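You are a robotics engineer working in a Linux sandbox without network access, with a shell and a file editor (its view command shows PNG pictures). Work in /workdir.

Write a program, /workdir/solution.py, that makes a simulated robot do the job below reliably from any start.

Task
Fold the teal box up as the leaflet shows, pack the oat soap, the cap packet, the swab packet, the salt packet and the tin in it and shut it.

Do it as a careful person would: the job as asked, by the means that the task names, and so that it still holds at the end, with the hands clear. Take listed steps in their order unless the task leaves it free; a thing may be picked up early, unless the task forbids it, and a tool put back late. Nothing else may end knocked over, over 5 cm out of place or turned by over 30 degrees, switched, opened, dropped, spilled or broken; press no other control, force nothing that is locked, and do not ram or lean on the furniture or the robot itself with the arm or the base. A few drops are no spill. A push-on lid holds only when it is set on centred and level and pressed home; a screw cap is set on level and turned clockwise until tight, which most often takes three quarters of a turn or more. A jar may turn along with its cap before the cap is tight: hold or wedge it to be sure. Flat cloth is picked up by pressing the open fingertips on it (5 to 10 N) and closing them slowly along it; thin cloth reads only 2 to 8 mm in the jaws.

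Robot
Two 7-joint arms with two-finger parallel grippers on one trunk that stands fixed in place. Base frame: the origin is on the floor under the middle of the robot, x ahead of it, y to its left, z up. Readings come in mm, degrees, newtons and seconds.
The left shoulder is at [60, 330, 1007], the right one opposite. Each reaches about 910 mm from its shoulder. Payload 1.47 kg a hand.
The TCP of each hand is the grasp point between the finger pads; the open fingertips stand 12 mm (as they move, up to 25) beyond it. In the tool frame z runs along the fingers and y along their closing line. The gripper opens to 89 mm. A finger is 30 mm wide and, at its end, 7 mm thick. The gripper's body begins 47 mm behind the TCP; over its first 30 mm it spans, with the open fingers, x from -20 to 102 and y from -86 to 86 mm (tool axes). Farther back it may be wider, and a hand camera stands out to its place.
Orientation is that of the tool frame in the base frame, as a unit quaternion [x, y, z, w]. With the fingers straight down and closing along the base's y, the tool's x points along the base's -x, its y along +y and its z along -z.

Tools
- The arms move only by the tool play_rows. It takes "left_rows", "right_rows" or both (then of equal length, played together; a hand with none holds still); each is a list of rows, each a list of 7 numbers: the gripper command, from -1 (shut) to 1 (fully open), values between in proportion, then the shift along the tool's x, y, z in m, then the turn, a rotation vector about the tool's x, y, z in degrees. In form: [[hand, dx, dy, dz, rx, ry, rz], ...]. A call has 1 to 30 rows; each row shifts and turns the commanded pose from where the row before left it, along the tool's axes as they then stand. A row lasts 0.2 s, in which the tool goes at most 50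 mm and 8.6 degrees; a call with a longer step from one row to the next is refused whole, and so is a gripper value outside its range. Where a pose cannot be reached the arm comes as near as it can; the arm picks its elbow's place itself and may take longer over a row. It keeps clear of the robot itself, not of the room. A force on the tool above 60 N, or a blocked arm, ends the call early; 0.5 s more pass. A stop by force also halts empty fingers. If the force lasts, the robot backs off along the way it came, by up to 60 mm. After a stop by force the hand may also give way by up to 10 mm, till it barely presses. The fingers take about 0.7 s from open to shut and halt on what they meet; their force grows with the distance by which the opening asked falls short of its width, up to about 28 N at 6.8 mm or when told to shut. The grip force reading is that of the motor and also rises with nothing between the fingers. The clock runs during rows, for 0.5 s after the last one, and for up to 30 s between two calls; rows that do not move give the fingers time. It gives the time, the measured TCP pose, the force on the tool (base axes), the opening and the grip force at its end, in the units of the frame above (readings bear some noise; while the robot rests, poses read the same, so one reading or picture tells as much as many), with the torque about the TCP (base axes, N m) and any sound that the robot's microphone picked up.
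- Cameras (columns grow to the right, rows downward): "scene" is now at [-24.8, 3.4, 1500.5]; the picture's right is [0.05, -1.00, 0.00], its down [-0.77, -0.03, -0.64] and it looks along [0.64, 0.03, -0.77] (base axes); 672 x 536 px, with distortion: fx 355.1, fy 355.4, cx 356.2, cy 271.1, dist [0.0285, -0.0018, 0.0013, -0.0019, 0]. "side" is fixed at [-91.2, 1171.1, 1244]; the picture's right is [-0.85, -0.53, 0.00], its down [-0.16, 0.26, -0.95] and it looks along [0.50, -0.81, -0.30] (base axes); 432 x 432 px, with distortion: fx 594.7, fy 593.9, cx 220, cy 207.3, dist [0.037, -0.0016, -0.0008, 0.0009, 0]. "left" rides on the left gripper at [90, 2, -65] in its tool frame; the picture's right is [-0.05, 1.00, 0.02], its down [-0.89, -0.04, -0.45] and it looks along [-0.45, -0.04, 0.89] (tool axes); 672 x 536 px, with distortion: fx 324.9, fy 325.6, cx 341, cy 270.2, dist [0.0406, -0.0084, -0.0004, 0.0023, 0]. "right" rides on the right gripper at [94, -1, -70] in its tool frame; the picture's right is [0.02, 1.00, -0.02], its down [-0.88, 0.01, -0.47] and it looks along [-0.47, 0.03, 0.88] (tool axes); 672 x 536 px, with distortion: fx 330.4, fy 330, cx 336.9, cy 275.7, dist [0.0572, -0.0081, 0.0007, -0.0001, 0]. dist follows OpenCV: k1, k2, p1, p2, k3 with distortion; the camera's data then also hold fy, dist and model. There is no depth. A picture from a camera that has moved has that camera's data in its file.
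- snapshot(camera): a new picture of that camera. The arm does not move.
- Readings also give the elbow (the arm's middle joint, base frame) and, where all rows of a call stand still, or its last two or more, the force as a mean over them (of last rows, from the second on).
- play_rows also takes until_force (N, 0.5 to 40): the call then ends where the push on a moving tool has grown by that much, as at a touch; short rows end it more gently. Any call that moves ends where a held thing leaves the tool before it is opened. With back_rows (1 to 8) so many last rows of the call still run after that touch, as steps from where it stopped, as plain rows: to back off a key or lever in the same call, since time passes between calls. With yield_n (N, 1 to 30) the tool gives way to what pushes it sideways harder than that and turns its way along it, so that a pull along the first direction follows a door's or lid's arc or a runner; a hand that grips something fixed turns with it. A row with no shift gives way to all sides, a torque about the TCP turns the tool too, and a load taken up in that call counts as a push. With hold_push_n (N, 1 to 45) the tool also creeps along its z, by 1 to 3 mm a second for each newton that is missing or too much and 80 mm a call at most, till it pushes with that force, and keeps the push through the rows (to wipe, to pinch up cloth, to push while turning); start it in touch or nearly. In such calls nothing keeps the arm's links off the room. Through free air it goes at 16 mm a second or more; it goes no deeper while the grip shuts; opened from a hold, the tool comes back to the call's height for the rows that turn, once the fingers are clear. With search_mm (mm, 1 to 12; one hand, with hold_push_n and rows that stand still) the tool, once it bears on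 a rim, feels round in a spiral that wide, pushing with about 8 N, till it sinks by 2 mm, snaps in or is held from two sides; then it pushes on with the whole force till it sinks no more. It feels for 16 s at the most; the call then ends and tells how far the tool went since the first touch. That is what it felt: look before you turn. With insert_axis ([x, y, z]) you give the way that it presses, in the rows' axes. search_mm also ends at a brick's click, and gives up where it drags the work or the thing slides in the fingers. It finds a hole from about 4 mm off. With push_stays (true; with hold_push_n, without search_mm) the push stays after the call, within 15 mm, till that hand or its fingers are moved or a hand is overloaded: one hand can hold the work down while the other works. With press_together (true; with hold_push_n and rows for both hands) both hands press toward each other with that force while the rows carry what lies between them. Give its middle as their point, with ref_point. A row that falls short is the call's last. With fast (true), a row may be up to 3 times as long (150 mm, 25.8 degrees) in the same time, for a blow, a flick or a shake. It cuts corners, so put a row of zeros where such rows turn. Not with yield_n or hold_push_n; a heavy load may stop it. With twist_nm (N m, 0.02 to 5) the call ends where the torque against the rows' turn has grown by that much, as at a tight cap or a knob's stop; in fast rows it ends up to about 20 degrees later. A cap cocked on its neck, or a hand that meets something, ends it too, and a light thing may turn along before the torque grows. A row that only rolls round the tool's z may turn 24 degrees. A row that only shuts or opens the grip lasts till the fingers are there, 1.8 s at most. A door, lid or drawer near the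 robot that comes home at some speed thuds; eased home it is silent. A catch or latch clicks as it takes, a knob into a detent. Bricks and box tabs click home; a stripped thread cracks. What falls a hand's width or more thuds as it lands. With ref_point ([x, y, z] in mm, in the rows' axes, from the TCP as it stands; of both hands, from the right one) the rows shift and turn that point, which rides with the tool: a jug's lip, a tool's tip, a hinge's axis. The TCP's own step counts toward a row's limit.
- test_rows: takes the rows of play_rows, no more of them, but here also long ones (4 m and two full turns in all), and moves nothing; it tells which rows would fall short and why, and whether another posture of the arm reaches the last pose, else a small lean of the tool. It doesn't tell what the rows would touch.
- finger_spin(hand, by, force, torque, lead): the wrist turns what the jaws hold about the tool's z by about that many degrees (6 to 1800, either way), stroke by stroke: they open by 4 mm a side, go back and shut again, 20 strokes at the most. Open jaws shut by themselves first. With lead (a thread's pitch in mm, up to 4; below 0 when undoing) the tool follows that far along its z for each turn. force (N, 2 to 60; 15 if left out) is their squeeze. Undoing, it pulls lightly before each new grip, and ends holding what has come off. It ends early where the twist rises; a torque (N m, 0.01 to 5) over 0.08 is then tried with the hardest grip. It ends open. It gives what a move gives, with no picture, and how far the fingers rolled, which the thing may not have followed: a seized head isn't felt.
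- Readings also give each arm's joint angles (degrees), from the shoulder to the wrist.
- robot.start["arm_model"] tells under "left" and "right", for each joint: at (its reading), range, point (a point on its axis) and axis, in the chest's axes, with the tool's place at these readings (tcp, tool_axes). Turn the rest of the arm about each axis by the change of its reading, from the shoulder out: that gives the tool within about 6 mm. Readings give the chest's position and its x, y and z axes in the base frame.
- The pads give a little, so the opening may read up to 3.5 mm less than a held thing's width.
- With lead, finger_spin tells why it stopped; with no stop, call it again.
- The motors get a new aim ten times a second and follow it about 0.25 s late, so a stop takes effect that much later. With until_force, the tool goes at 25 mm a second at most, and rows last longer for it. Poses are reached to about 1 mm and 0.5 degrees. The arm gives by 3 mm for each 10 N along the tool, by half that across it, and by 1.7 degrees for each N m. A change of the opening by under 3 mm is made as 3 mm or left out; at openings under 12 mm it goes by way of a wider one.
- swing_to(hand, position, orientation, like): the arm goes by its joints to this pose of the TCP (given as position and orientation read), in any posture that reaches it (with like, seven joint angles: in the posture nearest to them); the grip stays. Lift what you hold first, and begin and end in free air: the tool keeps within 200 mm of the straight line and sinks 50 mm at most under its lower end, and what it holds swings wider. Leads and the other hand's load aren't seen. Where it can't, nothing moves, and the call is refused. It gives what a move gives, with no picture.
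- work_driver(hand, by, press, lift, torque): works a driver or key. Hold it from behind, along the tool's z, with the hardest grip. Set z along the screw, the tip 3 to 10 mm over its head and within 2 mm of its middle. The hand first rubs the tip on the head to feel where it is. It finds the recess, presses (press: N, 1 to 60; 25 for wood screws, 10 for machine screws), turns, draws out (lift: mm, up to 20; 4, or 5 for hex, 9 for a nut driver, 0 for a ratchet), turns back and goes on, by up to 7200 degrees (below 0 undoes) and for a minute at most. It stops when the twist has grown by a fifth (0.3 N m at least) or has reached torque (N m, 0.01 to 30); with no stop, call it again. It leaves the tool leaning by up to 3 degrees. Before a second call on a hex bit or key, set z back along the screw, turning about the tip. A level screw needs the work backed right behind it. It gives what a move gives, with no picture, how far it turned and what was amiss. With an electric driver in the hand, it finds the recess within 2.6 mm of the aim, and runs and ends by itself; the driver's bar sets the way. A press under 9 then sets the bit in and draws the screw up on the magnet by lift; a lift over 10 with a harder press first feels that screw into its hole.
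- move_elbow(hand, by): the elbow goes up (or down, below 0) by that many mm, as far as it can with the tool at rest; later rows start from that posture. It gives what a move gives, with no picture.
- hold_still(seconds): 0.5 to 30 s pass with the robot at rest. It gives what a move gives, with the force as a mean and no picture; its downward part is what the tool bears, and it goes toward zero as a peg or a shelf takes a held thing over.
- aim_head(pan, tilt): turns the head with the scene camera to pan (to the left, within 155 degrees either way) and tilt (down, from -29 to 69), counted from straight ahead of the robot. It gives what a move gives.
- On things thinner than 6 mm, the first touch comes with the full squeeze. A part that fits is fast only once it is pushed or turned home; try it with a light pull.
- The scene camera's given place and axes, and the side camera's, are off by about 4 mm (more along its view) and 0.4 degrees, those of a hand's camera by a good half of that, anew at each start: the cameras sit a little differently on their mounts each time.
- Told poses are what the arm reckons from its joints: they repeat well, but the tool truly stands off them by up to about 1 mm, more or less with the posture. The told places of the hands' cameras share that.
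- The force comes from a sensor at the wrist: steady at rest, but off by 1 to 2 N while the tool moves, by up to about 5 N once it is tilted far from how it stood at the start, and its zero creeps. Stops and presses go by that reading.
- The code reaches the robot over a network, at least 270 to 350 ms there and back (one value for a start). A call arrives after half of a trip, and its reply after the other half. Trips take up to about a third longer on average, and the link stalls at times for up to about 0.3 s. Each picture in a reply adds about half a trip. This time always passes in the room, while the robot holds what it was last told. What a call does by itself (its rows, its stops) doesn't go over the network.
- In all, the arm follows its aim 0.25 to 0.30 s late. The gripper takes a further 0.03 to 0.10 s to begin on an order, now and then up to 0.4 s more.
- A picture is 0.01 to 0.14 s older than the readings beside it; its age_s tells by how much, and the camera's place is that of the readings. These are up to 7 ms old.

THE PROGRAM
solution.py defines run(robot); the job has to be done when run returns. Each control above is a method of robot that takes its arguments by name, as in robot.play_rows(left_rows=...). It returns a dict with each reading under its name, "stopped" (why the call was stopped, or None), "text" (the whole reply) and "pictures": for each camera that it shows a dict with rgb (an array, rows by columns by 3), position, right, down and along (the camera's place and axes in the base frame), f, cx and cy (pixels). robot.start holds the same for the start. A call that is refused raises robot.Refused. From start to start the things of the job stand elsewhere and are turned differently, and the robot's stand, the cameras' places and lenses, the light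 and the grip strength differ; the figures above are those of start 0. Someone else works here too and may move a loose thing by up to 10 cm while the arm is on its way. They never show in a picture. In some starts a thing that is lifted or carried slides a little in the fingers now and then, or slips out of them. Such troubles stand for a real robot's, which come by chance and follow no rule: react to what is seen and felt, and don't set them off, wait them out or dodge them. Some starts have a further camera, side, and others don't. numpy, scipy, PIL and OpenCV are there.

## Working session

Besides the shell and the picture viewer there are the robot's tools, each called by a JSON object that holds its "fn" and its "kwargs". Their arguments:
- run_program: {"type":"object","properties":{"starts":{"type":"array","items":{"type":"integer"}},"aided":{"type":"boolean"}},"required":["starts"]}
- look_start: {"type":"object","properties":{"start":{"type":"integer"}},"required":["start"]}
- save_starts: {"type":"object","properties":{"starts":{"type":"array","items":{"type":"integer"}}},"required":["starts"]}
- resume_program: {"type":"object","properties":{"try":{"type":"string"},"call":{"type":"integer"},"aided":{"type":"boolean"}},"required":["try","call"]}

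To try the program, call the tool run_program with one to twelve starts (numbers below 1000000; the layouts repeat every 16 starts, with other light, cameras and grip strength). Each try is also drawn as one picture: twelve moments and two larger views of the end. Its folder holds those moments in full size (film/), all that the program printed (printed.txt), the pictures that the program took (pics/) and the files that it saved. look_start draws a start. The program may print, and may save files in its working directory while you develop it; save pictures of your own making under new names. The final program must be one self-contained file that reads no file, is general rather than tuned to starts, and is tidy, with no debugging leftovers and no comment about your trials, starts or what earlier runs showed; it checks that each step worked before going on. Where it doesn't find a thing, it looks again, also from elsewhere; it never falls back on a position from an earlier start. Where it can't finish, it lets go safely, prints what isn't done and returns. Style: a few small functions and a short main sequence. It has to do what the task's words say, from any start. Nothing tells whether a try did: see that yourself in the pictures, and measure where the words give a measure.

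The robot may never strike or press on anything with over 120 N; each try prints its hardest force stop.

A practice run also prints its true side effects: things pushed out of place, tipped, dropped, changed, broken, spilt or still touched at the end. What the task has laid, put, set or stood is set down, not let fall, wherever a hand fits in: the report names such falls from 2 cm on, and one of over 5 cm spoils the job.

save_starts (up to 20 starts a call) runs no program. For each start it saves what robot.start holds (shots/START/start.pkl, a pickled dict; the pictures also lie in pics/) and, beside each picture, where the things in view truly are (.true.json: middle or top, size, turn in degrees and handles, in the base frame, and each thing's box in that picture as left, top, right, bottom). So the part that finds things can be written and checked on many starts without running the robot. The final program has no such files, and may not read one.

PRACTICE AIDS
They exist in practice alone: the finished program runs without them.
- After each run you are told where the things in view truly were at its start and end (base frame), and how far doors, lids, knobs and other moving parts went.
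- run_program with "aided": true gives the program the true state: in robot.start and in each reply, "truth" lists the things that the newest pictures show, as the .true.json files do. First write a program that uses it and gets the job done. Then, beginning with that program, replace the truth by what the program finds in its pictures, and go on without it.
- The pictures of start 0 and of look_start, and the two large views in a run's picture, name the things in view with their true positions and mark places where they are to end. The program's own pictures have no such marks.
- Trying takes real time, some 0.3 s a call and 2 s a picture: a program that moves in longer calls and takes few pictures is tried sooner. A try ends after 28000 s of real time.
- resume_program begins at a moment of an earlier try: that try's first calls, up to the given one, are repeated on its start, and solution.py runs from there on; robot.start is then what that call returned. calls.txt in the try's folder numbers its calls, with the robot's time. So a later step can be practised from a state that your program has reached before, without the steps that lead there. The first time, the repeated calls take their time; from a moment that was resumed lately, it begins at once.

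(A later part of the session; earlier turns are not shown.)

```bash
cd /workdir && wc -l src/*.py && cat src/1_core.py
```

```text
  269 src/1_core.py
  151 src/2_vision.py
  191 src/3_box.py
  119 src/4_table.py
  348 src/5_fold.py
  263 src/6_pack.py
  101 src/7_main.py
 1442 total
"""Fold the teal box, pack the five things in it and shut it.

Lengths are in mm, angles in degrees and forces in newtons. The box frame has its
origin in the middle of the box's floor, x pointing away from the robot and y towards
the lid. One hand pins the card while the other folds it: the "front" hand works at the
front wall's end of the blank, the "rear" hand at the lid's end.
"""
import re
from collections import namedtuple
from contextlib import suppress
from functools import cache, partial
from itertools import product

import cv2
import numpy as np
from scipy.ndimage import maximum_filter1d
from scipy.optimize import least_squares, linear_sum_assignment
from scipy.spatial import KDTree
from scipy.spatial.transform import Rotation as Rot

TRIES = 7


class Trouble(Exception):
    """A step did not work out."""


def vec(*values):
    return np.array(values, float)


def ray(angle):
    return vec(np.cos(np.radians(angle)), np.sin(np.radians(angle)))


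def bearing(v):
    return float(np.degrees(np.arctan2(v[1], v[0])))


def nearest(angle, to, period=360):
    return to + (angle - to + period / 2) % period - period / 2


def spin(axis, angle):
    return Rot.from_rotvec(np.multiply(axis, angle), degrees=True)


def steps(start, end, size):
    return np.linspace(start, end, 2 + int(abs(end - start) / size))


def blend(keys, count):
    """Rows of numbers that lead through the keys in so many steps each."""
    return [row for a, b in zip(keys, keys[1:]) for row in np.linspace(a, b, count + 1)[1:]]


# ---------------------------------------------------------------- arms

UP = vec(0, 0, 1)
TIP = vec(0, 0, 24.3)       # middle of the shut fingers' end, in the tool frame
TOE = vec(15, 0, 24.3)      # its edge on the camera's side
HEEL = vec(-15, 0, 24.3)    # its other edge
LENS = vec(92, 0, -67)
LENS_TILT = 27
CAMERA_ERROR = vec(2.5, 2.5, 2.5, .25, .25, .25, .007, .15, .15)    # its usual size; see View
CLEAR_HEIGHT = 1000         # above everything but the leaflet
FAST, SLOW = 45, 11         # mm a row, in free air and near things

# The tool, turned by `turn`, has its point `at` on `point`; it gets there at `pace`.
Pose = namedtuple('Pose', 'point turn at gap pace', defaults=(TIP, 0, SLOW))


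def tool(heading, lean=0, towards=0):
    """Fingers down, the camera on the side `heading`, the wrist leaning `towards`."""
    return spin(vec(*ray(towards + 90), 0), lean) * spin(UP, heading) * spin((1, 0, 0), 180)


def lean_and_heading(turn):
    shaft = -turn.apply(UP)
    lean = vec(*ray(bearing(shaft) + 90), 0) * np.degrees(np.arccos(np.clip(shaft[2], -1, 1)))
    return lean, bearing((spin(lean, -1) * turn).apply((1, 0, 0)))


def finger_length(gap):
    return float(np.interp(gap, (0, 11, 22, 44, 67, 89), (24.3, 25.1, 24.9, 23.3, 19.2, 12)))


class Arm:
    """One arm, with the pose that it was last told to take."""

    def __init__(self, rig, name):
        self.rig, self.name = rig, name
        self.side = 1 if name == 'left' else -1
        self.shoulder = vec(60, 330 * self.side, 1007)
        self.gap = self.read('finger_gap')
        self.sync()

    def read(self, key):
        return self.rig.reply[f'{self.name}_{key}']

    def force(self):
        return vec(*self.read('force'))

    def where(self, at=TIP):
        return self.read('position') + Rot.from_quat(self.read('orientation')).apply(at)

    def sync(self):
        self.tcp, self.turn = vec(*self.read('position')), Rot.from_quat(self.read('orientation'))

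    def stretch(self, tcp, turn):
        """Distance from the shoulder to the wrist's bending joint."""
        offset = turn.inv().apply(tcp - self.shoulder) - 247 * UP
        return np.hypot(np.hypot(*offset[:2]) - 76, offset[2])

    def can_turn_to(self, pose):
        roll = lean_and_heading(pose.turn)[1] - bearing(pose.point - self.shoulder)
        return abs(nearest(roll + 10 * self.side, 0)) < 160

    def resolve(self, pose):
        """TCP and turn for a pose, leaning towards the shoulder where the reach needs it."""
        axis = vec(*ray(bearing(pose.point - self.shoulder) - 90), 0)
        for lean in np.arange(0, 45, .5):
            turn = spin(axis, lean) * pose.turn
            tcp = pose.point - turn.apply(pose.at)
            if self.stretch(tcp, turn) < 637:
                break
        return tcp, turn

    def route(self, poses):
        """The poses, filled in to one (tcp, turn, gap) a row."""
        forearm = self.where(-247 * UP) - self.read('elbow')
        tcp, (lean, heading) = self.tcp, lean_and_heading(self.turn)
        heading = nearest(heading, bearing(forearm) + self.side * self.read('joint angles')[6])
        route = []
        for pose in poses:
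            goal, turn = self.resolve(pose)
            to_lean, to_heading = lean_and_heading(turn)
            to_heading = nearest(to_heading, heading)
            if abs(to_heading - heading) > 40:    # go round the way that the wrist allows
                to_heading = nearest(to_heading, bearing(goal - self.shoulder) - 10 * self.side)
            swing = np.hypot(np.linalg.norm(to_lean - lean), to_heading - heading)
            count = int(max(np.linalg.norm(goal - tcp) / pose.pace, swing / 7.2)) + 1
            for f in np.arange(1, count + 1) / count:
                turn = spin(lean + f * (to_lean - lean), 1) * tool(heading + f * (to_heading - heading))
                route.append((tcp + f * (goal - tcp), turn, pose.gap))
            tcp, lean, heading = goal, to_lean, to_heading
        return route

    def row(self, tcp, turn, gap):
        shift = self.turn.inv().apply(tcp - self.tcp) / 1000
        roll = (self.turn.inv() * turn).as_rotvec(degrees=True)
        self.tcp, self.turn, self.gap = tcp, turn, gap
        return [float(v) for v in (np.clip(gap / 44.4 - 1, -1, 1), *shift, *roll)]

    def moved(self, shift=0, **changes):
        """The present pose, shifted."""
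        return Pose(self.tcp + shift, self.turn, 0 * UP, self.gap)._replace(**changes)

    def follow(self, *poses, **options):
        return self.rig.follow({self: poses}, **options)

    def feel_to(self, *poses):
        """Go through poses gently; nothing ought to be in the way."""
        if self.follow(*poses, until_force=5):
            raise Trouble('the fingers met something on their way')

    def give(self, force):
        """How far the arm yields to a force on the tool."""
        out = self.tcp - self.shoulder
        span, axes = np.hypot(*out[:2]), spin(UP, bearing(out))
        compliance = vec((550, 0, .48 * span), (0, 1.65 * span, 0), (.48 * span, 0, 1.13 * span))
        return axes.apply(compliance @ axes.inv().apply(force) / 1000)

    def eased(self, share=1):
        """The pose in which the push on the tool is gone, or more than that."""
        return self.moved(self.give(share * self.force()), pace=6)

    def bear(self, force, dwell=0):
        """Shift the aim by as much as brings the force on the tool to this one."""
        self.follow(self.moved(-self.give(force - self.force()), pace=3.5), dwell=dwell)

    def press(self, newtons):
        """Bear down on what is under the fingers."""
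        drift = self.force() * (1, 1, 0)
        for _ in range(6):
            self.bear(newtons * UP + drift)
            if self.force()[2] > .8 * newtons:
                return
        raise Trouble('the fingers found nothing to press on')

    def rise(self, height):
        """Ease off whatever the fingers press on, then go straight up to a height."""
        rise = height - self.where()[2]
        if rise > 20:
            eased = self.give(1.2 * self.force()) * (np.linalg.norm(self.force()) > 5)
            self.follow(*[self.moved(eased + up * UP, pace=pace) for up, pace in ((0, 6), (10, SLOW), (rise, FAST))])

    def settle(self, pose):
        """Go to a pose in free air by the joints, with the elbow up."""
        tcp, turn = self.resolve(pose)
        out = bearing(tcp - self.shoulder)
        roll = nearest(lean_and_heading(turn)[1] - out, -10 * self.side)
        self.rig.reply = self.rig.robot.swing_to(
            hand=self.name, position=tcp.tolist(), orientation=turn.as_quat().tolist(),
            like=[-self.side * out, 0, 0, 115, 0, 65, self.side * roll])
        self.rig.wait()
        self.sync()

    def park(self):
        rest = Pose(vec(330, 560 * self.side, 1050), tool(0))
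        if np.linalg.norm(self.where() - rest.point) > 5:
            self.settle(rest)

    def withdraw(self):
        """Let go of the card and take the hand aside."""
        if self.where()[2] < CLEAR_HEIGHT - 100:
            self.follow(self.eased())
            self.follow(self.moved(gap=max(self.gap, 16)), dwell=.6)
        self.rise(CLEAR_HEIGHT)
        self.park()


class Rig:
    """The robot, with its latest readings."""

    def __init__(self, robot):
        self.robot = robot
        self.wait()
        self.arms = self.left, self.right = Arm(self, 'left'), Arm(self, 'right')
        self.clicks = 0
        self.camera_errors = {name: 0 * CAMERA_ERROR for name in ('left', 'right', 'scene')}
        self.colour_gains = {name: np.ones(3) for name in self.camera_errors}

    def wait(self, seconds=.5):
        self.reply = self.robot.hold_still(seconds=seconds)

    def follow(self, plans, dwell=0, heed_slips=True, **options):
        """Lead arms through their poses together. Tells whether a wanted touch ended it."""
        routes = {arm: arm.route(poses) for arm, poses in plans.items()}
        ahead = range(max(map(len, routes.values())) + int(dwell * 5))
        while ahead:
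            rows = {f'{arm.name}_rows': [arm.row(*route[min(i, len(route) - 1)]) for i in ahead[:30]]
                    for arm, route in routes.items()}
            self.reply = self.robot.play_rows(**rows, **options)
            self.clicks += self.reply['text'].count('click')
            stop, played = self.reply['stopped'], 30
            if stop or 'out of reach' in self.reply['text']:
                short = max(np.linalg.norm(arm.tcp - arm.read('position')) for arm in routes)
                for arm in self.arms if stop else routes:
                    arm.sync()
                if stop and 'until_force' in options:
                    return True
                if not heed_slips and (slip := re.search(r'row (\d+).*left the tool', stop or '')):
                    played = max(1, int(slip[1]))
                elif stop or short > 8:
                    raise Trouble(stop or 'a pose is out of reach')
            ahead = ahead[played:]
        return False

    def withdraw(self):
        lower, higher = sorted(self.arms, key=lambda arm: arm.tcp[2])
        with suppress(Trouble, self.robot.Refused):    # the other arm may be in its way
            higher.withdraw()
        lower.withdraw()
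        higher.withdraw()

    def look(self, camera):
        picture = self.robot.snapshot(camera=camera)['pictures'][camera]
        return View(picture, self.camera_errors[camera], self.colour_gains[camera])
```

```bash
cd /workdir && cat src/5_fold.py
```

```text
# ---------------------------------------------------------------- folding

def slope(out, angle):
    """The direction of a panel that points `out` when flat, folded up by an angle."""
    return vec(*ray(out) * ray(angle)[0], ray(angle)[1])


def between(start, goal):
    return [start._replace(origin=start.origin + f * (goal.origin - start.origin),
                           yaw=start.yaw + f * (goal.yaw - start.yaw)) for f in np.linspace(0, 1, 15)]


def draw_near(box, name, slack=7):
    """Drag the box to the station by a side that stands."""
    def grip(frame, gap=0):
        return frame.pose((84.5 * np.sign(PANELS[name].hinge[0]), 30, 30), tool(90), gap=gap)

    arm, station, ends = box.front, box.site.station, vec((0, -150, 0), (0, 310, 0))
    box.overlook()
    for _ in range(4):
        if np.all(abs(station.local(box.frame.world(ends)) - ends) < vec(1, 3, 1) * slack):
            return
        box.stand_by(box.rear)
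        box.visit(arm, grip(box.frame, 36))
        arm.follow(grip(box.frame), dwell=1)
        arm.follow(*map(grip, between(box.frame, station)))
        arm.follow(grip(station, 36), dwell=.6)
        box.frame = station
        box.overlook()
    raise Trouble('the box does not follow the hand')


def look_over(box, _):
    """See that the box has not strayed from the station, if it has a side to be dragged by."""
    side = max(SIDES, key=box.angles.get)
    if box.angles[side] > 70 and box.angles['lid'] < 12:
        draw_near(box, side, 18)
    else:
        box.overlook()


def side_on(out, corner):
    """The turn that offers a panel the narrow side of the fingers above this corner."""
    return tool(out if corner is HEEL else out + 180, 3, out + 180)


def catch_edge(arm, outward):
    """Slide the fingers along the table until they push against the card's edge."""
    arm.follow(arm.moved(-5 * UP, pace=3))
    for _ in range(2):
        if arm.force()[2] < 2.5:
            arm.follow(arm.moved(-arm.give(4 * UP) - .5 * UP, pace=3))
    down = 4.5 if arm.force()[2] >= 2.5 else 0    # no table lies under an overhanging edge
    for _ in range(8):
        arm.bear(9.5 * outward + down * UP)
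        if arm.force() @ outward - arm.force()[2] > 7.5 - down:
            return
    raise Trouble('the fingers did not catch the edge of the card')


def prise(box, arm, hinge, out, length, corner):
    """Rub a flat panel up by its edge: first a little, which gives a better hold, then far."""
    def along(a):
        return box.frame.axes @ slope(out, a)

    def rub(*angles):
        pivot = arm.give(arm.force()) - length * along(angles[0])
        pushes = {a: np.interp(a, (25, 66), (10.5, 7)) * along(a) - along(a + 90) for a in angles}
        arm.follow(*[arm.moved(pivot + length * along(a) - arm.give(pushes[a])) for a in angles], dwell=.6)

    def beside(a, clear=14):
        return box.pose(hinge + (length + clear) * slope(out, a), side_on(out, corner), corner)

    box.visit(arm, beside(3, 9))
    for angle in 17, 66:
        catch_edge(arm, along(0))
        hinge = hinge + ((arm.where(corner) - box.frame.world(hinge)) @ along(0) - length) * slope(out, 0)
        rub(0, 3, 5)
        for _ in range(5):
            if 1.5 < (lack := 10.5 - arm.force() @ along(0)) < 8:    # on a slippery table the card gives way
                arm.bear(arm.force() + lack * along(0), .4)
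        rub(5, *steps(9, angle, 7))
        arm.follow(*map(beside, steps(angle, 8, 25)), beside(3, 5))


def push_over(box, arm, hinge, out, length, corner, angle, dwell):
    """Fold a half raised panel on from outside, far enough to make up for its springing back."""
    def pose(a, clear=0):
        reach = length * slope(out, a) - 14 * UP if a <= 90 else (length - 14) * slope(out, a) + 1.5 * UP
        return box.pose(hinge + reach + clear * slope(out, 0), side_on(out, corner), corner)

    arm.follow(pose(22, 16), *map(pose, steps(22, angle, 8)), dwell=dwell)
    arm.follow(*map(pose, steps(angle, .43 * angle, 12)))


# Where the card is pinned, where along the crease it is prised and pushed, how far, and where it is to rest.
FOLDS = {
    'near side': ((52, 55), 50, -20, 158, 90),
    'far side': ((-52, 55), 50, -20, 158, 90),
    'far wing': ((-55, 236), 242, 279, 166, 97),
    'near wing': ((50, 236), 242, 279, 166, 97),
    'flap': ((0, 228), 0, 0, 94, 50),
}


def fold_up(box, name):
    part, ((across, pinned), prised, pushed, angle, rest) = PANELS[name], FOLDS[name]
    corner, dwell = (HEEL, 1) if name == 'flap' else (TOE, 4.5)
    end = -1 if 'side' in name else 1
    if end < 0 and (box.frame.axes @ part.hinge)[1] * box.rear.side > 35:    # it faces the rear arm
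        end, pinned, prised, pushed = 1, -pinned, -prised, -pushed
    worker, helper = (box.rear, box.front)[::end]
    hinge = part.hinge + (0, pushed, 0)
    box.stand_by(worker, {0: -125 * end, 90: 90, 180: 0}[part.out])
    box.pin(helper, across, pinned)
    if box.angles[name] < 22:
        prise(box, worker, part.hinge + (0, prised, 0), part.out, part.length, corner)
        box.angles[name] = 32
        box.locate(15, np.inf)
    else:
        box.visit(worker, box.pose(hinge + 68 * slope(part.out, 0) + 8 * UP, side_on(part.out, corner), corner))
    push_over(box, worker, hinge, part.out, part.length, corner, angle + box.overfold[name], dwell)
    box.angles.update({ear: -20 for ear in PANELS if PANELS[ear].parent == name})    # the floor bends them back
    box.check(worker, name, rest)


def touch_up(box, name):
    if box.measure(name, box.overlook()) < FOLDS[name][-1] - 9:
        fold_up(box, name)


def fold_in(box, name):
    """Sweep an ear inward, low and near its tip so that its side wall stays up."""
    def pose(a, clear=0):
        along, inward = ray(a)
        reach = (side * (.6 - 43 * inward + 8 * np.clip(4 * along, -1, 1) + clear), end * (43 * along + 15), 9)
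        return box.pose(part.hinge + reach, tool(part.out))

    if box.angles[name] > 80:    # a second look has found it in
        return
    part = PANELS[name]
    side, end = np.sign(part.hinge[:2])
    worker, helper = (box.rear, box.front)[::int(end)]
    if helper.force()[2] < 15:
        box.stand_by(worker)
        box.pin(helper, 0, -45 * end, 22)
    for angle in 155 + 3 * end + box.overfold[name] + vec(0, 10):
        box.visit(worker, pose(0, 52))
        worker.follow(*map(pose, steps(0, angle, 12)), dwell=2.4)
        worker.follow(*map(pose, steps(angle, 55, 15)), box.pose((0, 155 * end, 60), tool(part.out), pace=25))
        box.check(worker, name, 87, 12)
        if 'back' in name or box.angles[name] > 86:    # the front wall would catch on an ear that juts out
            return


def square_up(box, name):
    """Stand a side upright again after its ears have pulled it outward."""
    side = np.sign(PANELS[name].hinge[0])
    away, upright, clear = (box.pose((x * side, 40, 30), tool(90, 15, 90)) for x in (135, 90, 101))
    if box.front.force()[2] < 15:
        box.pin(box.front, 0, -45, 22)
    box.visit(box.rear, away)
    box.rear.follow(upright, dwell=.4)
    box.rear.follow(clear)
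    box.check(box.rear, name, 90)


def over_front(box, way):
    """Poses over the front panels, from (y, z, lean) of the fingers' leading edge."""
    return [box.pose((0, y, z), tool(-90, lean, -90), HEEL, pace=7) for y, z, lean in way]


def pin_for_front(box):
    if box.rear.force()[2] < 15:
        box.stand_by(box.front)
        box.pin(box.rear, 0, 55, 25)


def wedge_up(box, name):
    """Prise the inner wall up, then get under it and drive the front wall up with it."""
    wedge = (-210, 13, 24), (-172, 13, 24), (-161, 34, 28), (-138, 60, 28), (-108, 73, 28), (-81, 74, 25), (-66, 71, 15)
    pin_for_front(box)
    if sum(map(box.angles.get, creases(name))) < 20:
        prise(box, box.front, vec(0, -146, 0), -90, 51.5, HEEL)
    else:
        box.visit(box.front, *over_front(box, wedge[:1]))
    box.front.follow(*over_front(box, wedge), dwell=1)
    box.front.follow(*over_front(box, [(-90, 85, 20), (-160, 80, 20)]))
    box.angles.update({'wall top': 0, name: 29})
    box.check(box.front, 'front wall', 44, 15)


def crease(box, name):
    """Press on the ridge, and towards the ears, until the narrow top of the double wall lies over."""
    def bear(newtons, drag, dwell):
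        arm.bear(newtons * box.frame.axes @ (0, -drag, 1), dwell)
        if box.frame.local(arm.where())[1] > -72:
            box.angles.update(dict.fromkeys(SIDES, 75))
            raise Trouble('the front wall has passed the sides')

    way = (-145, 56, 20), (-128, 57, 20), (-103, 67, 20), (-80, 67, 15), (-76, 60.5, 2)
    arm = box.front
    for side in SIDES:
        if box.angles[side] < 80:
            square_up(box, side)
    pin_for_front(box)
    box.visit(arm, *over_front(box, [(-160, 60, 20)]))
    arm.follow(*over_front(box, way))
    for newtons in 9, 12, 22, 28:
        bear(newtons, .42, .4)
    for _ in range(8):
        ridge = arm.where()[2]
        bear(36, .3, 4)
        if arm.where()[2] > ridge - .25:
            break
    if not 51 < box.frame.local(arm.where())[2] < 56.5:
        raise Trouble(f'the {name} did not give way')
    box.angles.update({name: 52, 'inner wall': 25})
    box.check(arm, 'front wall', 50, 15)


def roll_over(box, name):
    """Close the open jaws over the double wall, which rolls the inner wall down, and press its tabs home."""
    def pose(wall, depth, lean, gap):
        point = PANELS['front wall'].hinge + (54 - depth) * slope(-90, wall) + slope(-90, wall - 90)
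        return box.pose(point, tool(0, lean, -90), vec(0, max(gap, 6) / 2, finger_length(gap)), gap)

    def close(rows, dwell=0):    # a panel that snaps away from a finger passes for a slip
        box.rig.follow({arm: [pose(*row) for row in rows], box.rear: [pin]}, dwell, heed_slips=False)

    def press_home(*forces):
        for newtons in forces:
            if not box.rig.clicks:
                arm.bear(newtons * UP, dwell=2)

    way = (30, 0, 40, 80), (55, 12, 45, 80), (88, 12, 45, 80), (89, 14, 45, 55), (90, 34, 45, 52), \
        (90, 38, 35, 40), (90, 38, 17, 28), (90, 42, 6, 16), (90, 44, 0, 16)
    pin_for_front(box)
    arm, pin = box.front, box.rear.moved()
    box.visit(arm, pose(*way[0]), 130)
    close(blend(way, 5))
    for _ in range(8):
        if arm.read('finger_gap') > 7:    # the tabs scrape over the floor
            close([(90, 44, 0, 0)], 2.4)
    press_home(20, 30, 36, 40)
    arm.follow(arm.eased()._replace(pace=4))
    arm.follow(arm.moved(gap=24), dwell=.6)
    box.angles.update({'wall top': 90, name: 90})
    box.check(arm, 'front wall', 90)
    box.visit(arm, box.pose((0, -86, 60), tool(-90)))
    press_home(15, 25, 35, 40, 40, 40)
    if not box.rig.clicks:
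        raise Trouble('the tabs did not click home')


def hold_ridge(box):
    """Pin the front wall with an edge of the fingers' end that lies almost level across its top."""
    box.visit(box.front, box.pose((0, -82, 66), tool(35, 31, -70)), 125)
    box.front.press(15)
    box.locate(8)


def behind_lid(box, way):
    """Poses behind the lid, from (angle, distance, lean) about the back wall's crease."""
    return [box.pose(PANELS['back wall'].hinge + distance * slope(90, angle), tool(90, lean, 90), HEEL, pace=14)
            for angle, distance, lean in way]


UNDER_LID = (32, 300, 28), (8, 270, 28), (7, 205, 28), (25, 185, 40), (50, 170, 50), (75, 160, 40)


def swing_up(box, name):
    """Crease the back wall by swinging the lid on its near wing, then push it upright."""
    def grip(angle, gap=0, up=0):
        swing = spin((1, 0, 0), angle)
        return box.pose(PANELS['back wall'].hinge + swing.apply((-78.5, 129, 18 + up)),
                        swing * spin((0, 1, 0), 6) * tool(90, 24, 90), gap=gap)

    arm, start = box.rear, max(box.angles[name], 0)
    box.stand_by(arm)
    hold_ridge(box)
    box.visit(arm, grip(start, 36), 110 + 3 * start)
    arm.follow(grip(start), dwell=1)
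    arm.follow(*map(grip, steps(start, 70, 4)), dwell=2)
    arm.follow(*map(grip, steps(70, 27, 4)))
    arm.follow(grip(27, 36), dwell=1)
    arm.follow(grip(27, 36, 50), *behind_lid(box, [(50, 270, 10), *UNDER_LID, (97, 160, 20)]), dwell=3)
    arm.follow(*behind_lid(box, [(70, 170, 40), (45, 190, 45), (22, 215, 35), (22, 290, 30)]))
    box.angles[name] = 32
    if box.measure(name, box.overlook(np.inf)) < 20:
        raise Trouble(f'the {name} sprang back too far')


def on_lid(angle, along, inside=-1):
    """A point by the lid, which has swung by an angle from lying flat, on the upright back wall."""
    return PANELS['back wall'].hinge + 54 * UP + along * slope(90, angle) + inside * slope(90, angle + 90)


def over_lid(box, angles, along, leans):
    return [box.pose(on_lid(angle, along), tool(90, np.interp(angle, angles, leans), 90), HEEL, pace=8)
            for angle in steps(*angles, 3)]


def tuck_flap(box):
    """The rear fingers' end lies flat on the lid's root, which holds the box and sets the lid's angle.

    The front fingers push the flap's tip past the front wall, and it slides in along them.
    """
    def rock(start, end):
        rear.follow(*[Pose(rear.tcp + rear.turn.apply(TIP), box.pose(UP, tool(90, 180 - angle, 90)).turn)
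                      for angle in steps(start, end, 1)], dwell=1)

    def steer(flap, clear=0):
        tip = on_lid(158, *((166.7, 0) + 46.2 * ray(flap)))
        return box.pose(tip - (0, clear, 13), tool(-90, np.interp(flap, (70, 100), (-8, 2)), -90), HEEL)

    rear, front = box.rear, box.front
    rock(153, 158)
    rear.press(20)
    if box.frame.local(rear.where())[2] < 45:
        raise Trouble('the lid got away from the fingers')
    front.follow(*over_front(box, [(-125, 40, 30), (-157, 82, 30)]))
    front.feel_to(steer(45, 30), *map(steer, steps(45, 100, 5)))
    rock(158, 172)
    front.follow(steer(100, 70))
    rock(172, 179)
    rear.follow(rear.eased(1.2), rear.moved(40 * UP))


def shut(box, name):
    """Push the lid over, with the front fingers as a stop for the box; tuck its flap in and press it down."""
    arm = box.rear
    box.stand_by(arm)
    if box.angles[name] < 80:
        above, stop = over_front(box, [(-122, 80, 30), (-89.5, 35, 30)])
        box.visit(box.front, above)
        box.front.feel_to(stop)
        arm.follow(*behind_lid(box, [*UNDER_LID, (88, 160, 25), (86, 73, 27)]), *over_lid(box, (90, 153), 17, (27, 27)))
        tuck_flap(box)
    arm.follow(*over_lid(box, (160, 181.5), 102, (10, 0)), dwell=3)
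    arm.follow(arm.moved(30 * UP, pace=4))
    box.lift(arm, 200)
    box.angles = dict.fromkeys(PANELS, 90)
    views = box.overlook(np.inf)
    if overflow(views, box.frame, box_faces(box.angles)) > .1 or box.measure(name, views) < 84:
        raise Trouble(f'the {name} sprang open again')
```

```bash
cd /workdir && cat src/3_box.py src/7_main.py
```

```text
# ---------------------------------------------------------------- the box

CARD = 1.6
TEAL = vec(63, 123, 117)
DESK_HEIGHT = 750           # only where the search begins
LID_RESTS = (32, 0), (40, 22), (85, 55), (90, 90)    # back wall and lid: open, fallen back, ajar, shut
SIDES = 'far side', 'near side'
Panel = namedtuple('Panel', 'parent hinge out length corners')


def panel(parent, hinge, out, *profile):
    """A panel of the flat blank; its profile is (depth, from, to) from the hinge outward."""
    frame = Frame(vec(*hinge, 0), out)
    corners = [(depth, start, 0) for depth, start, _ in profile] + [(depth, end, 0) for depth, _, end in profile[::-1]]
    return Panel(parent, frame.origin, out, profile[-1][0], frame.world(corners))


def mirrored(right, parent):
    return Panel(parent, right.hinge * (-1, 1, 1), 180 - right.out, right.length, right.corners * (-1, 1, 1))


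PANELS = {
    'floor': panel(None, (0, -88.3), 90, (0, -83.4, 83.4), (174.3, -83.4, 83.4)),
    'far side': panel('floor', (83.4, 0), 0, (0, -85.8, 83.6), (53.1, -85.8, 83.6)),
    'far front ear': panel('far side', (83.4, -85.8), -90, (0, 1, 52.4), (38, 1, 52.4), (58.5, 1, 42)),
    'far back ear': panel('far side', (83.4, 83.6), 90, (0, -52.4, -1), (38, -52.4, -1), (58.5, -42, -1)),
    'front wall': panel('floor', (0, -88.3), -90, (0, -83.4, 83.4), (54, -83.4, 83.4)),
    'wall top': panel('front wall', (0, -142.3), -90, (0, -80.3, 80.3), (4.9, -80.3, 80.3)),
    'inner wall': panel('wall top', (0, -147.2), -90, (0, -80.3, 80.3), (51.5, -78, 78)),
    'back wall': panel('floor', (0, 86), 90, (0, -83.4, 83.4), (54.1, -83.4, 83.4)),
    'lid': panel('back wall', (0, 140.1), 90, (0, -80.3, 80.3), (166.7, -80.3, 80.3)),
    'far wing': panel('lid', (80.3, 0), 0, (0, 146, 301.5), (10, 148, 298), (19, 153, 295), (30, 167, 291),
                      (46.2, 197, 285.5)),
    'flap': panel('lid', (0, 306.8), 90, (0, -75, 75), (46.2, -64, 64)),
}
PANELS.update({name.replace('far', 'near'): mirrored(far, far.parent.replace('far', 'near'))
               for name, far in PANELS.items() if 'far' in name})


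def creases(name):
    """The panels whose creases lie between a panel and the floor."""
    return [] if name == 'floor' else [name, *creases(PANELS[name].parent)]


def box_faces(angles, names=PANELS):
    """The corners of the panels, with the creases at these angles."""
    faces = []
    for name in names:
        face = PANELS[name].corners
        for hinged in creases(name):
            part = PANELS[hinged]
            face = part.hinge + spin(vec(*ray(part.out - 90), 0), angles.get(hinged, 0)).apply(face - part.hinge)
        faces.append(face)
    return faces


def tealness(view):
    teal = view.rgb @ np.float32((-1, .6, .4))
    return np.clip(teal + 15, 0, None) / (np.percentile(teal, 99) + 16)


def find_box(view, start, guesses, turn):
    """The rough place of the box, anywhere on the table, and the guess at its angles that fits best."""
    grid = Frame(start.origin * UP).grid(np.arange(100, 1100, 6), np.arange(-700, 700, 6))
    finds = []
    for angles in guesses:
        frame = start
        for _ in range(2):    # what stands up looks different once the box has moved
            lens = view.picture['position'] - frame.origin
            faces = [frame.world(face) - frame.origin for face in box_faces(angles)]
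            shadows = [lens + (face - lens) * lens[2] / (lens[2] - face[:, 2:]) for face in faces]
            scores, turns = match(view.sample(tealness(view), grid), 6, shadows, range(-turn, turn, 3), 25)
            spot = best(scores)
            frame = Frame(grid[spot], nearest(frame.yaw + turns[spot], 0), frame.flip)
        finds.append((scores[spot], frame, angles))
    score, *found = max(finds, key=lambda find: find[0])
    if score < .35:
        raise Trouble('the box is not in view')
    return found


def likeness(view, shapes):
    """For each list of faces: how well the view shows their edges, with teal inside."""
    lines, scores = cv2.GaussianBlur(view.lines(), (0, 0), 1.2), []
    for faces in shapes:
        inside = view.sample(view.rgb, rim([.85 * face + .15 * face.mean(0) for face in faces], 5)[:1])
        scores.append(view.along(lines, *rim(faces, 3)[:, None]).mean() - np.mean(inside @ (1, -.7, 0) > 15))
    return vec(*scores)


def overflow(views, frame, faces):
    """The teal just outside the faces' silhouette, as a share of that just inside."""
    outer = inner = 1
    for view in views:
        cover, teal = view.cover(map(frame.world, faces)), tealness(view) > .6
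        beyond, within = (cv2.distanceTransform(np.uint8(cover == side), cv2.DIST_L2, 3)[teal] for side in (0, 1))
        outer, inner = outer + np.sum((3 < beyond) & (beyond < 12)), inner + np.sum((0 < within) & (within < 9))
    return outer / inner


class Box:
    """The box on the table: its frame, the angles of its creases and the hands' roles."""

    def __init__(self, rig, site, frame):
        self.rig, self.site, self.frame = rig, site, frame
        self.rear, self.front = rig.arms[::frame.flip]
        self.angles, self.overfold = dict.fromkeys(PANELS, 0), dict.fromkeys(PANELS, 0)
        self.packed = {}    # the things in it, in its own frame
        self.misfit = .2    # how far the views may differ from this model

    def pose(self, *details, **more):
        return self.frame.pose(*details, **more)

    def locate(self, leeway=np.inf, slack=0):
        """Fit the frame to what the cameras show now."""
        cameras = [arm.name for arm in self.rig.arms if self.frame.local(arm.where(LENS))[2] > 75]
        views, faces = [*map(self.rig.look, ['scene', *cameras])], box_faces(self.angles)
        frame, agreeing = align(views, [*map(tealness, views)], self.frame, faces)
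        if (overflow(views, frame, faces) > self.misfit + slack
                or agreeing < 120 or np.linalg.norm(frame.origin - self.frame.origin) > leeway):
            raise Trouble('the box is not as expected')
        self.frame = frame
        return views

    def overlook(self, slack=0):
        """Locate the box with both hands looking in from above its ends."""
        for arm in self.front, self.rear:
            with suppress(self.rig.robot.Refused):
                self.stand_by(arm, 0, 215)
        return self.locate(slack=slack)

    def search(self, name):
        """After a mishap, find the box anew, and the angles of the panel that was in work."""
        self.rig.withdraw()
        self.misfit += .07
        rests = LID_RESTS if name in creases('lid') else ()
        guesses = [self.angles] + [{**self.angles, 'back wall': wall, 'lid': lid} for wall, lid in rests]
        self.frame, self.angles = find_box(self.rig.look('scene'), self.frame, guesses, 39)
        views = self.overlook(np.inf)
        for hinged in creases(name if name in PANELS else 'back wall')[::-1]:
            self.measure(hinged, views)
        self.locate(slack=.15)

    def measure(self, name, views):
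        """The angle of a panel's crease that fits the views best."""
        moving = [other for other in PANELS if other == name or name in creases(other) and self.angles[other] > -10]
        angles = np.arange(-30, 109, 1.5)
        shapes = [[*map(self.frame.world, box_faces({**self.angles, name: angle}, moving))] for angle in angles]
        self.angles[name] = angles[np.argmax(sum(likeness(view, shapes) for view in views))]
        return self.angles[name]

    def check(self, arm, name, wanted, slack=10):
        """Look at a fold from two heights; if it is short, the next try folds it further."""
        views = []
        for height in 110, 170:
            self.lift(arm, height)
            views.append(self.rig.look(arm.name))
        if 'side' in PANELS[name].parent:    # an ear pulls its side outward
            self.measure(PANELS[name].parent, views)
        lack = wanted - self.measure(name, views)
        if lack > slack:
            self.overfold[name] += 5 * (lack < 30)
            raise Trouble(f'the {name} sprang back too far')

    def lift(self, arm, height=110):
        arm.rise(self.frame.origin[2] + height)

    def stand_by(self, arm, heading=None, distance=330):
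        """Take a hand back to its own end of the box."""
        end = 1 if arm is self.rear else -1
        rest = self.pose((0, 75 + distance * end, 240), tool(90 * end if heading is None else heading))
        if self.frame.local(arm.where())[2] < 200:
            self.lift(arm, 130)
            arm.follow(arm.moved(rest.point - arm.where(), pace=FAST))
        arm.settle(rest)

    def visit(self, arm, pose, height=110):
        """Come down to a pose from above."""
        self.lift(arm, height)
        arm.follow(*[pose._replace(point=vec(*pose.point[:2], self.frame.origin[2] + level), pace=FAST)
                     for level in (height, height - 30)])
        arm.feel_to(pose)

    def pin(self, arm, x, y, lean=28):
        """Hold the card down with shut fingers, leaning away from the other hand."""
        away = 90 if arm is self.rear else -90
        self.visit(arm, self.pose((x, y, 8), tool(away, lean, away), TOE))
        arm.press(min(32, 28 / np.linalg.norm(arm.give(UP))))    # a stretched arm bears less
        self.locate(10)


# ---------------------------------------------------------------- the job

def find_blank(view):
    origin, yaw, _ = find_box(view, Frame(DESK_HEIGHT * UP), [{}], 180)[0]
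    rough = Frame(origin, nearest(yaw, 0, 180), 1 if -90 <= yaw < 90 else -1)
    return align([view], [tealness(view)], rough, box_faces({}), find_height=True)[0]


def feel_card(arm, view, blank):
    """The height of the card's middle, by a touch where nothing lies on it."""
    spots = blank.grid((0,), (0, 70, 140, 210))
    bare = spots[best(view.sample(cv2.blur(np.float32(tealness(view) > .5), (61, 61)), spots).round(1))]
    arm.follow(Pose(bare + 45 * UP, tool(90), pace=FAST))
    if not arm.follow(arm.moved(-80 * UP, pace=3), until_force=3):
        raise Trouble('the fingers did not reach the table')
    height = arm.where()[2] - CARD / 2
    arm.rise(CLEAR_HEIGHT)
    return height


def work_place(table, flip):
    """Along the table's edge, between the arms, with the near panels overhanging."""
    start = table.moved((108, 0, 0))
    return start.moved((0, -120 * flip - start.origin[1], CARD / 2))._replace(flip=flip)


def survey(rig):
    """Find the blank, take the table's height by touch, and tune the cameras on the blank."""
    rig.withdraw()
    rig.reply = rig.robot.aim_head(pan=0, tilt=52)
    blank, views = find_blank(rig.look('scene')), []
    middle = np.minimum(blank.world((0, 75, 390)), (560, 1e4, 1e4))
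    for arm in rig.arms:
        for heading in 90 * arm.side, -90 * arm.side:
            arm.follow(Pose(middle + (0, heading, 0), tool(heading), LENS, 89, FAST))
            views.append(rig.look(arm.name))
        if arm is rig.right:
            height = feel_card(arm, views[-1], blank)
        arm.park()
    scene = rig.look('scene')
    if np.linalg.norm(find_blank(scene).origin - blank.origin) > 12:
        raise Trouble('the blank has moved')
    blank.origin[2] = height
    every = [scene, *views]
    blank = align(every, [*map(tealness, every)], blank, box_faces({}), rig.camera_errors.values())[0]
    for view in every:    # only part of the difference is the camera's cast: the card's colour varies too
        view.gains[:] = (TEAL / np.median(view.rgb[tealness(view) > .5], 0)) ** .6
    table, sides = find_table(scene, views, blank)
    box = Box(rig, Site(table, sides, find_leaflet(scene, table), work_place(table, blank.flip), {}), blank)
    box.site.places.update(search_table(box))
    return box


def plan(box):
    """The steps of the job, in the leaflet's order."""
    # The table's edge would catch the fingers where the near side is flush with it.
    flush = abs(box.site.table.local(box.frame.world((-140, 50, 0)))[0]) < 14
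    first, second = SIDES if flush else SIDES[::-1]
    return [*[(clear_away, name) for name in KINDS], (look_over, 'box'),
            (fold_up, first), (draw_near, first), (fold_up, second),
            *[(fold_in, f'{side} {end} ear') for end in ('front', 'back') for side in ('near', 'far')],
            *[(square_up, side) for side in SIDES],
            (wedge_up, 'inner wall'), (crease, 'wall top'), (roll_over, 'inner wall'),
            (fold_up, 'far wing'), (fold_up, 'near wing'), (fold_up, 'flap'),
            (touch_up, 'far wing'), (touch_up, 'near wing'), (swing_up, 'back wall'),
            *[(step, name) for step in (pack, check_on) for name in SLOTS], (look_over, 'box'), (shut, 'lid')]


def resume(box, name):
    box.search(name)
    look_over(box, name)


def persist(robot, step, recover):
    """Take a step; where it goes wrong, recover and take it anew."""
    for failures in range(TRIES):
        try:
            if failures:
                recover()
            return step()
        except (Trouble, robot.Refused) as trouble:
            print(f'A step went wrong: {trouble}.')
    raise Trouble(f'{TRIES} tries failed')


def run(robot):
    rig, undone = Rig(robot), [(survey, 'table')]
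    try:
        box = persist(robot, partial(survey, rig), rig.withdraw)
        undone = plan(box)
        while undone:
            step, name = undone[0]
            persist(robot, partial(step, box, name), partial(resume, box, name))
            undone.pop(0)
        print('The box is folded, packed and shut.')
    except Trouble:
        print('Not done:', ', '.join(f"{step.__name__.replace('_', ' ')} the {name}" for step, name in undone))
    with suppress(Trouble):
        persist(robot, rig.withdraw, rig.wait)
```

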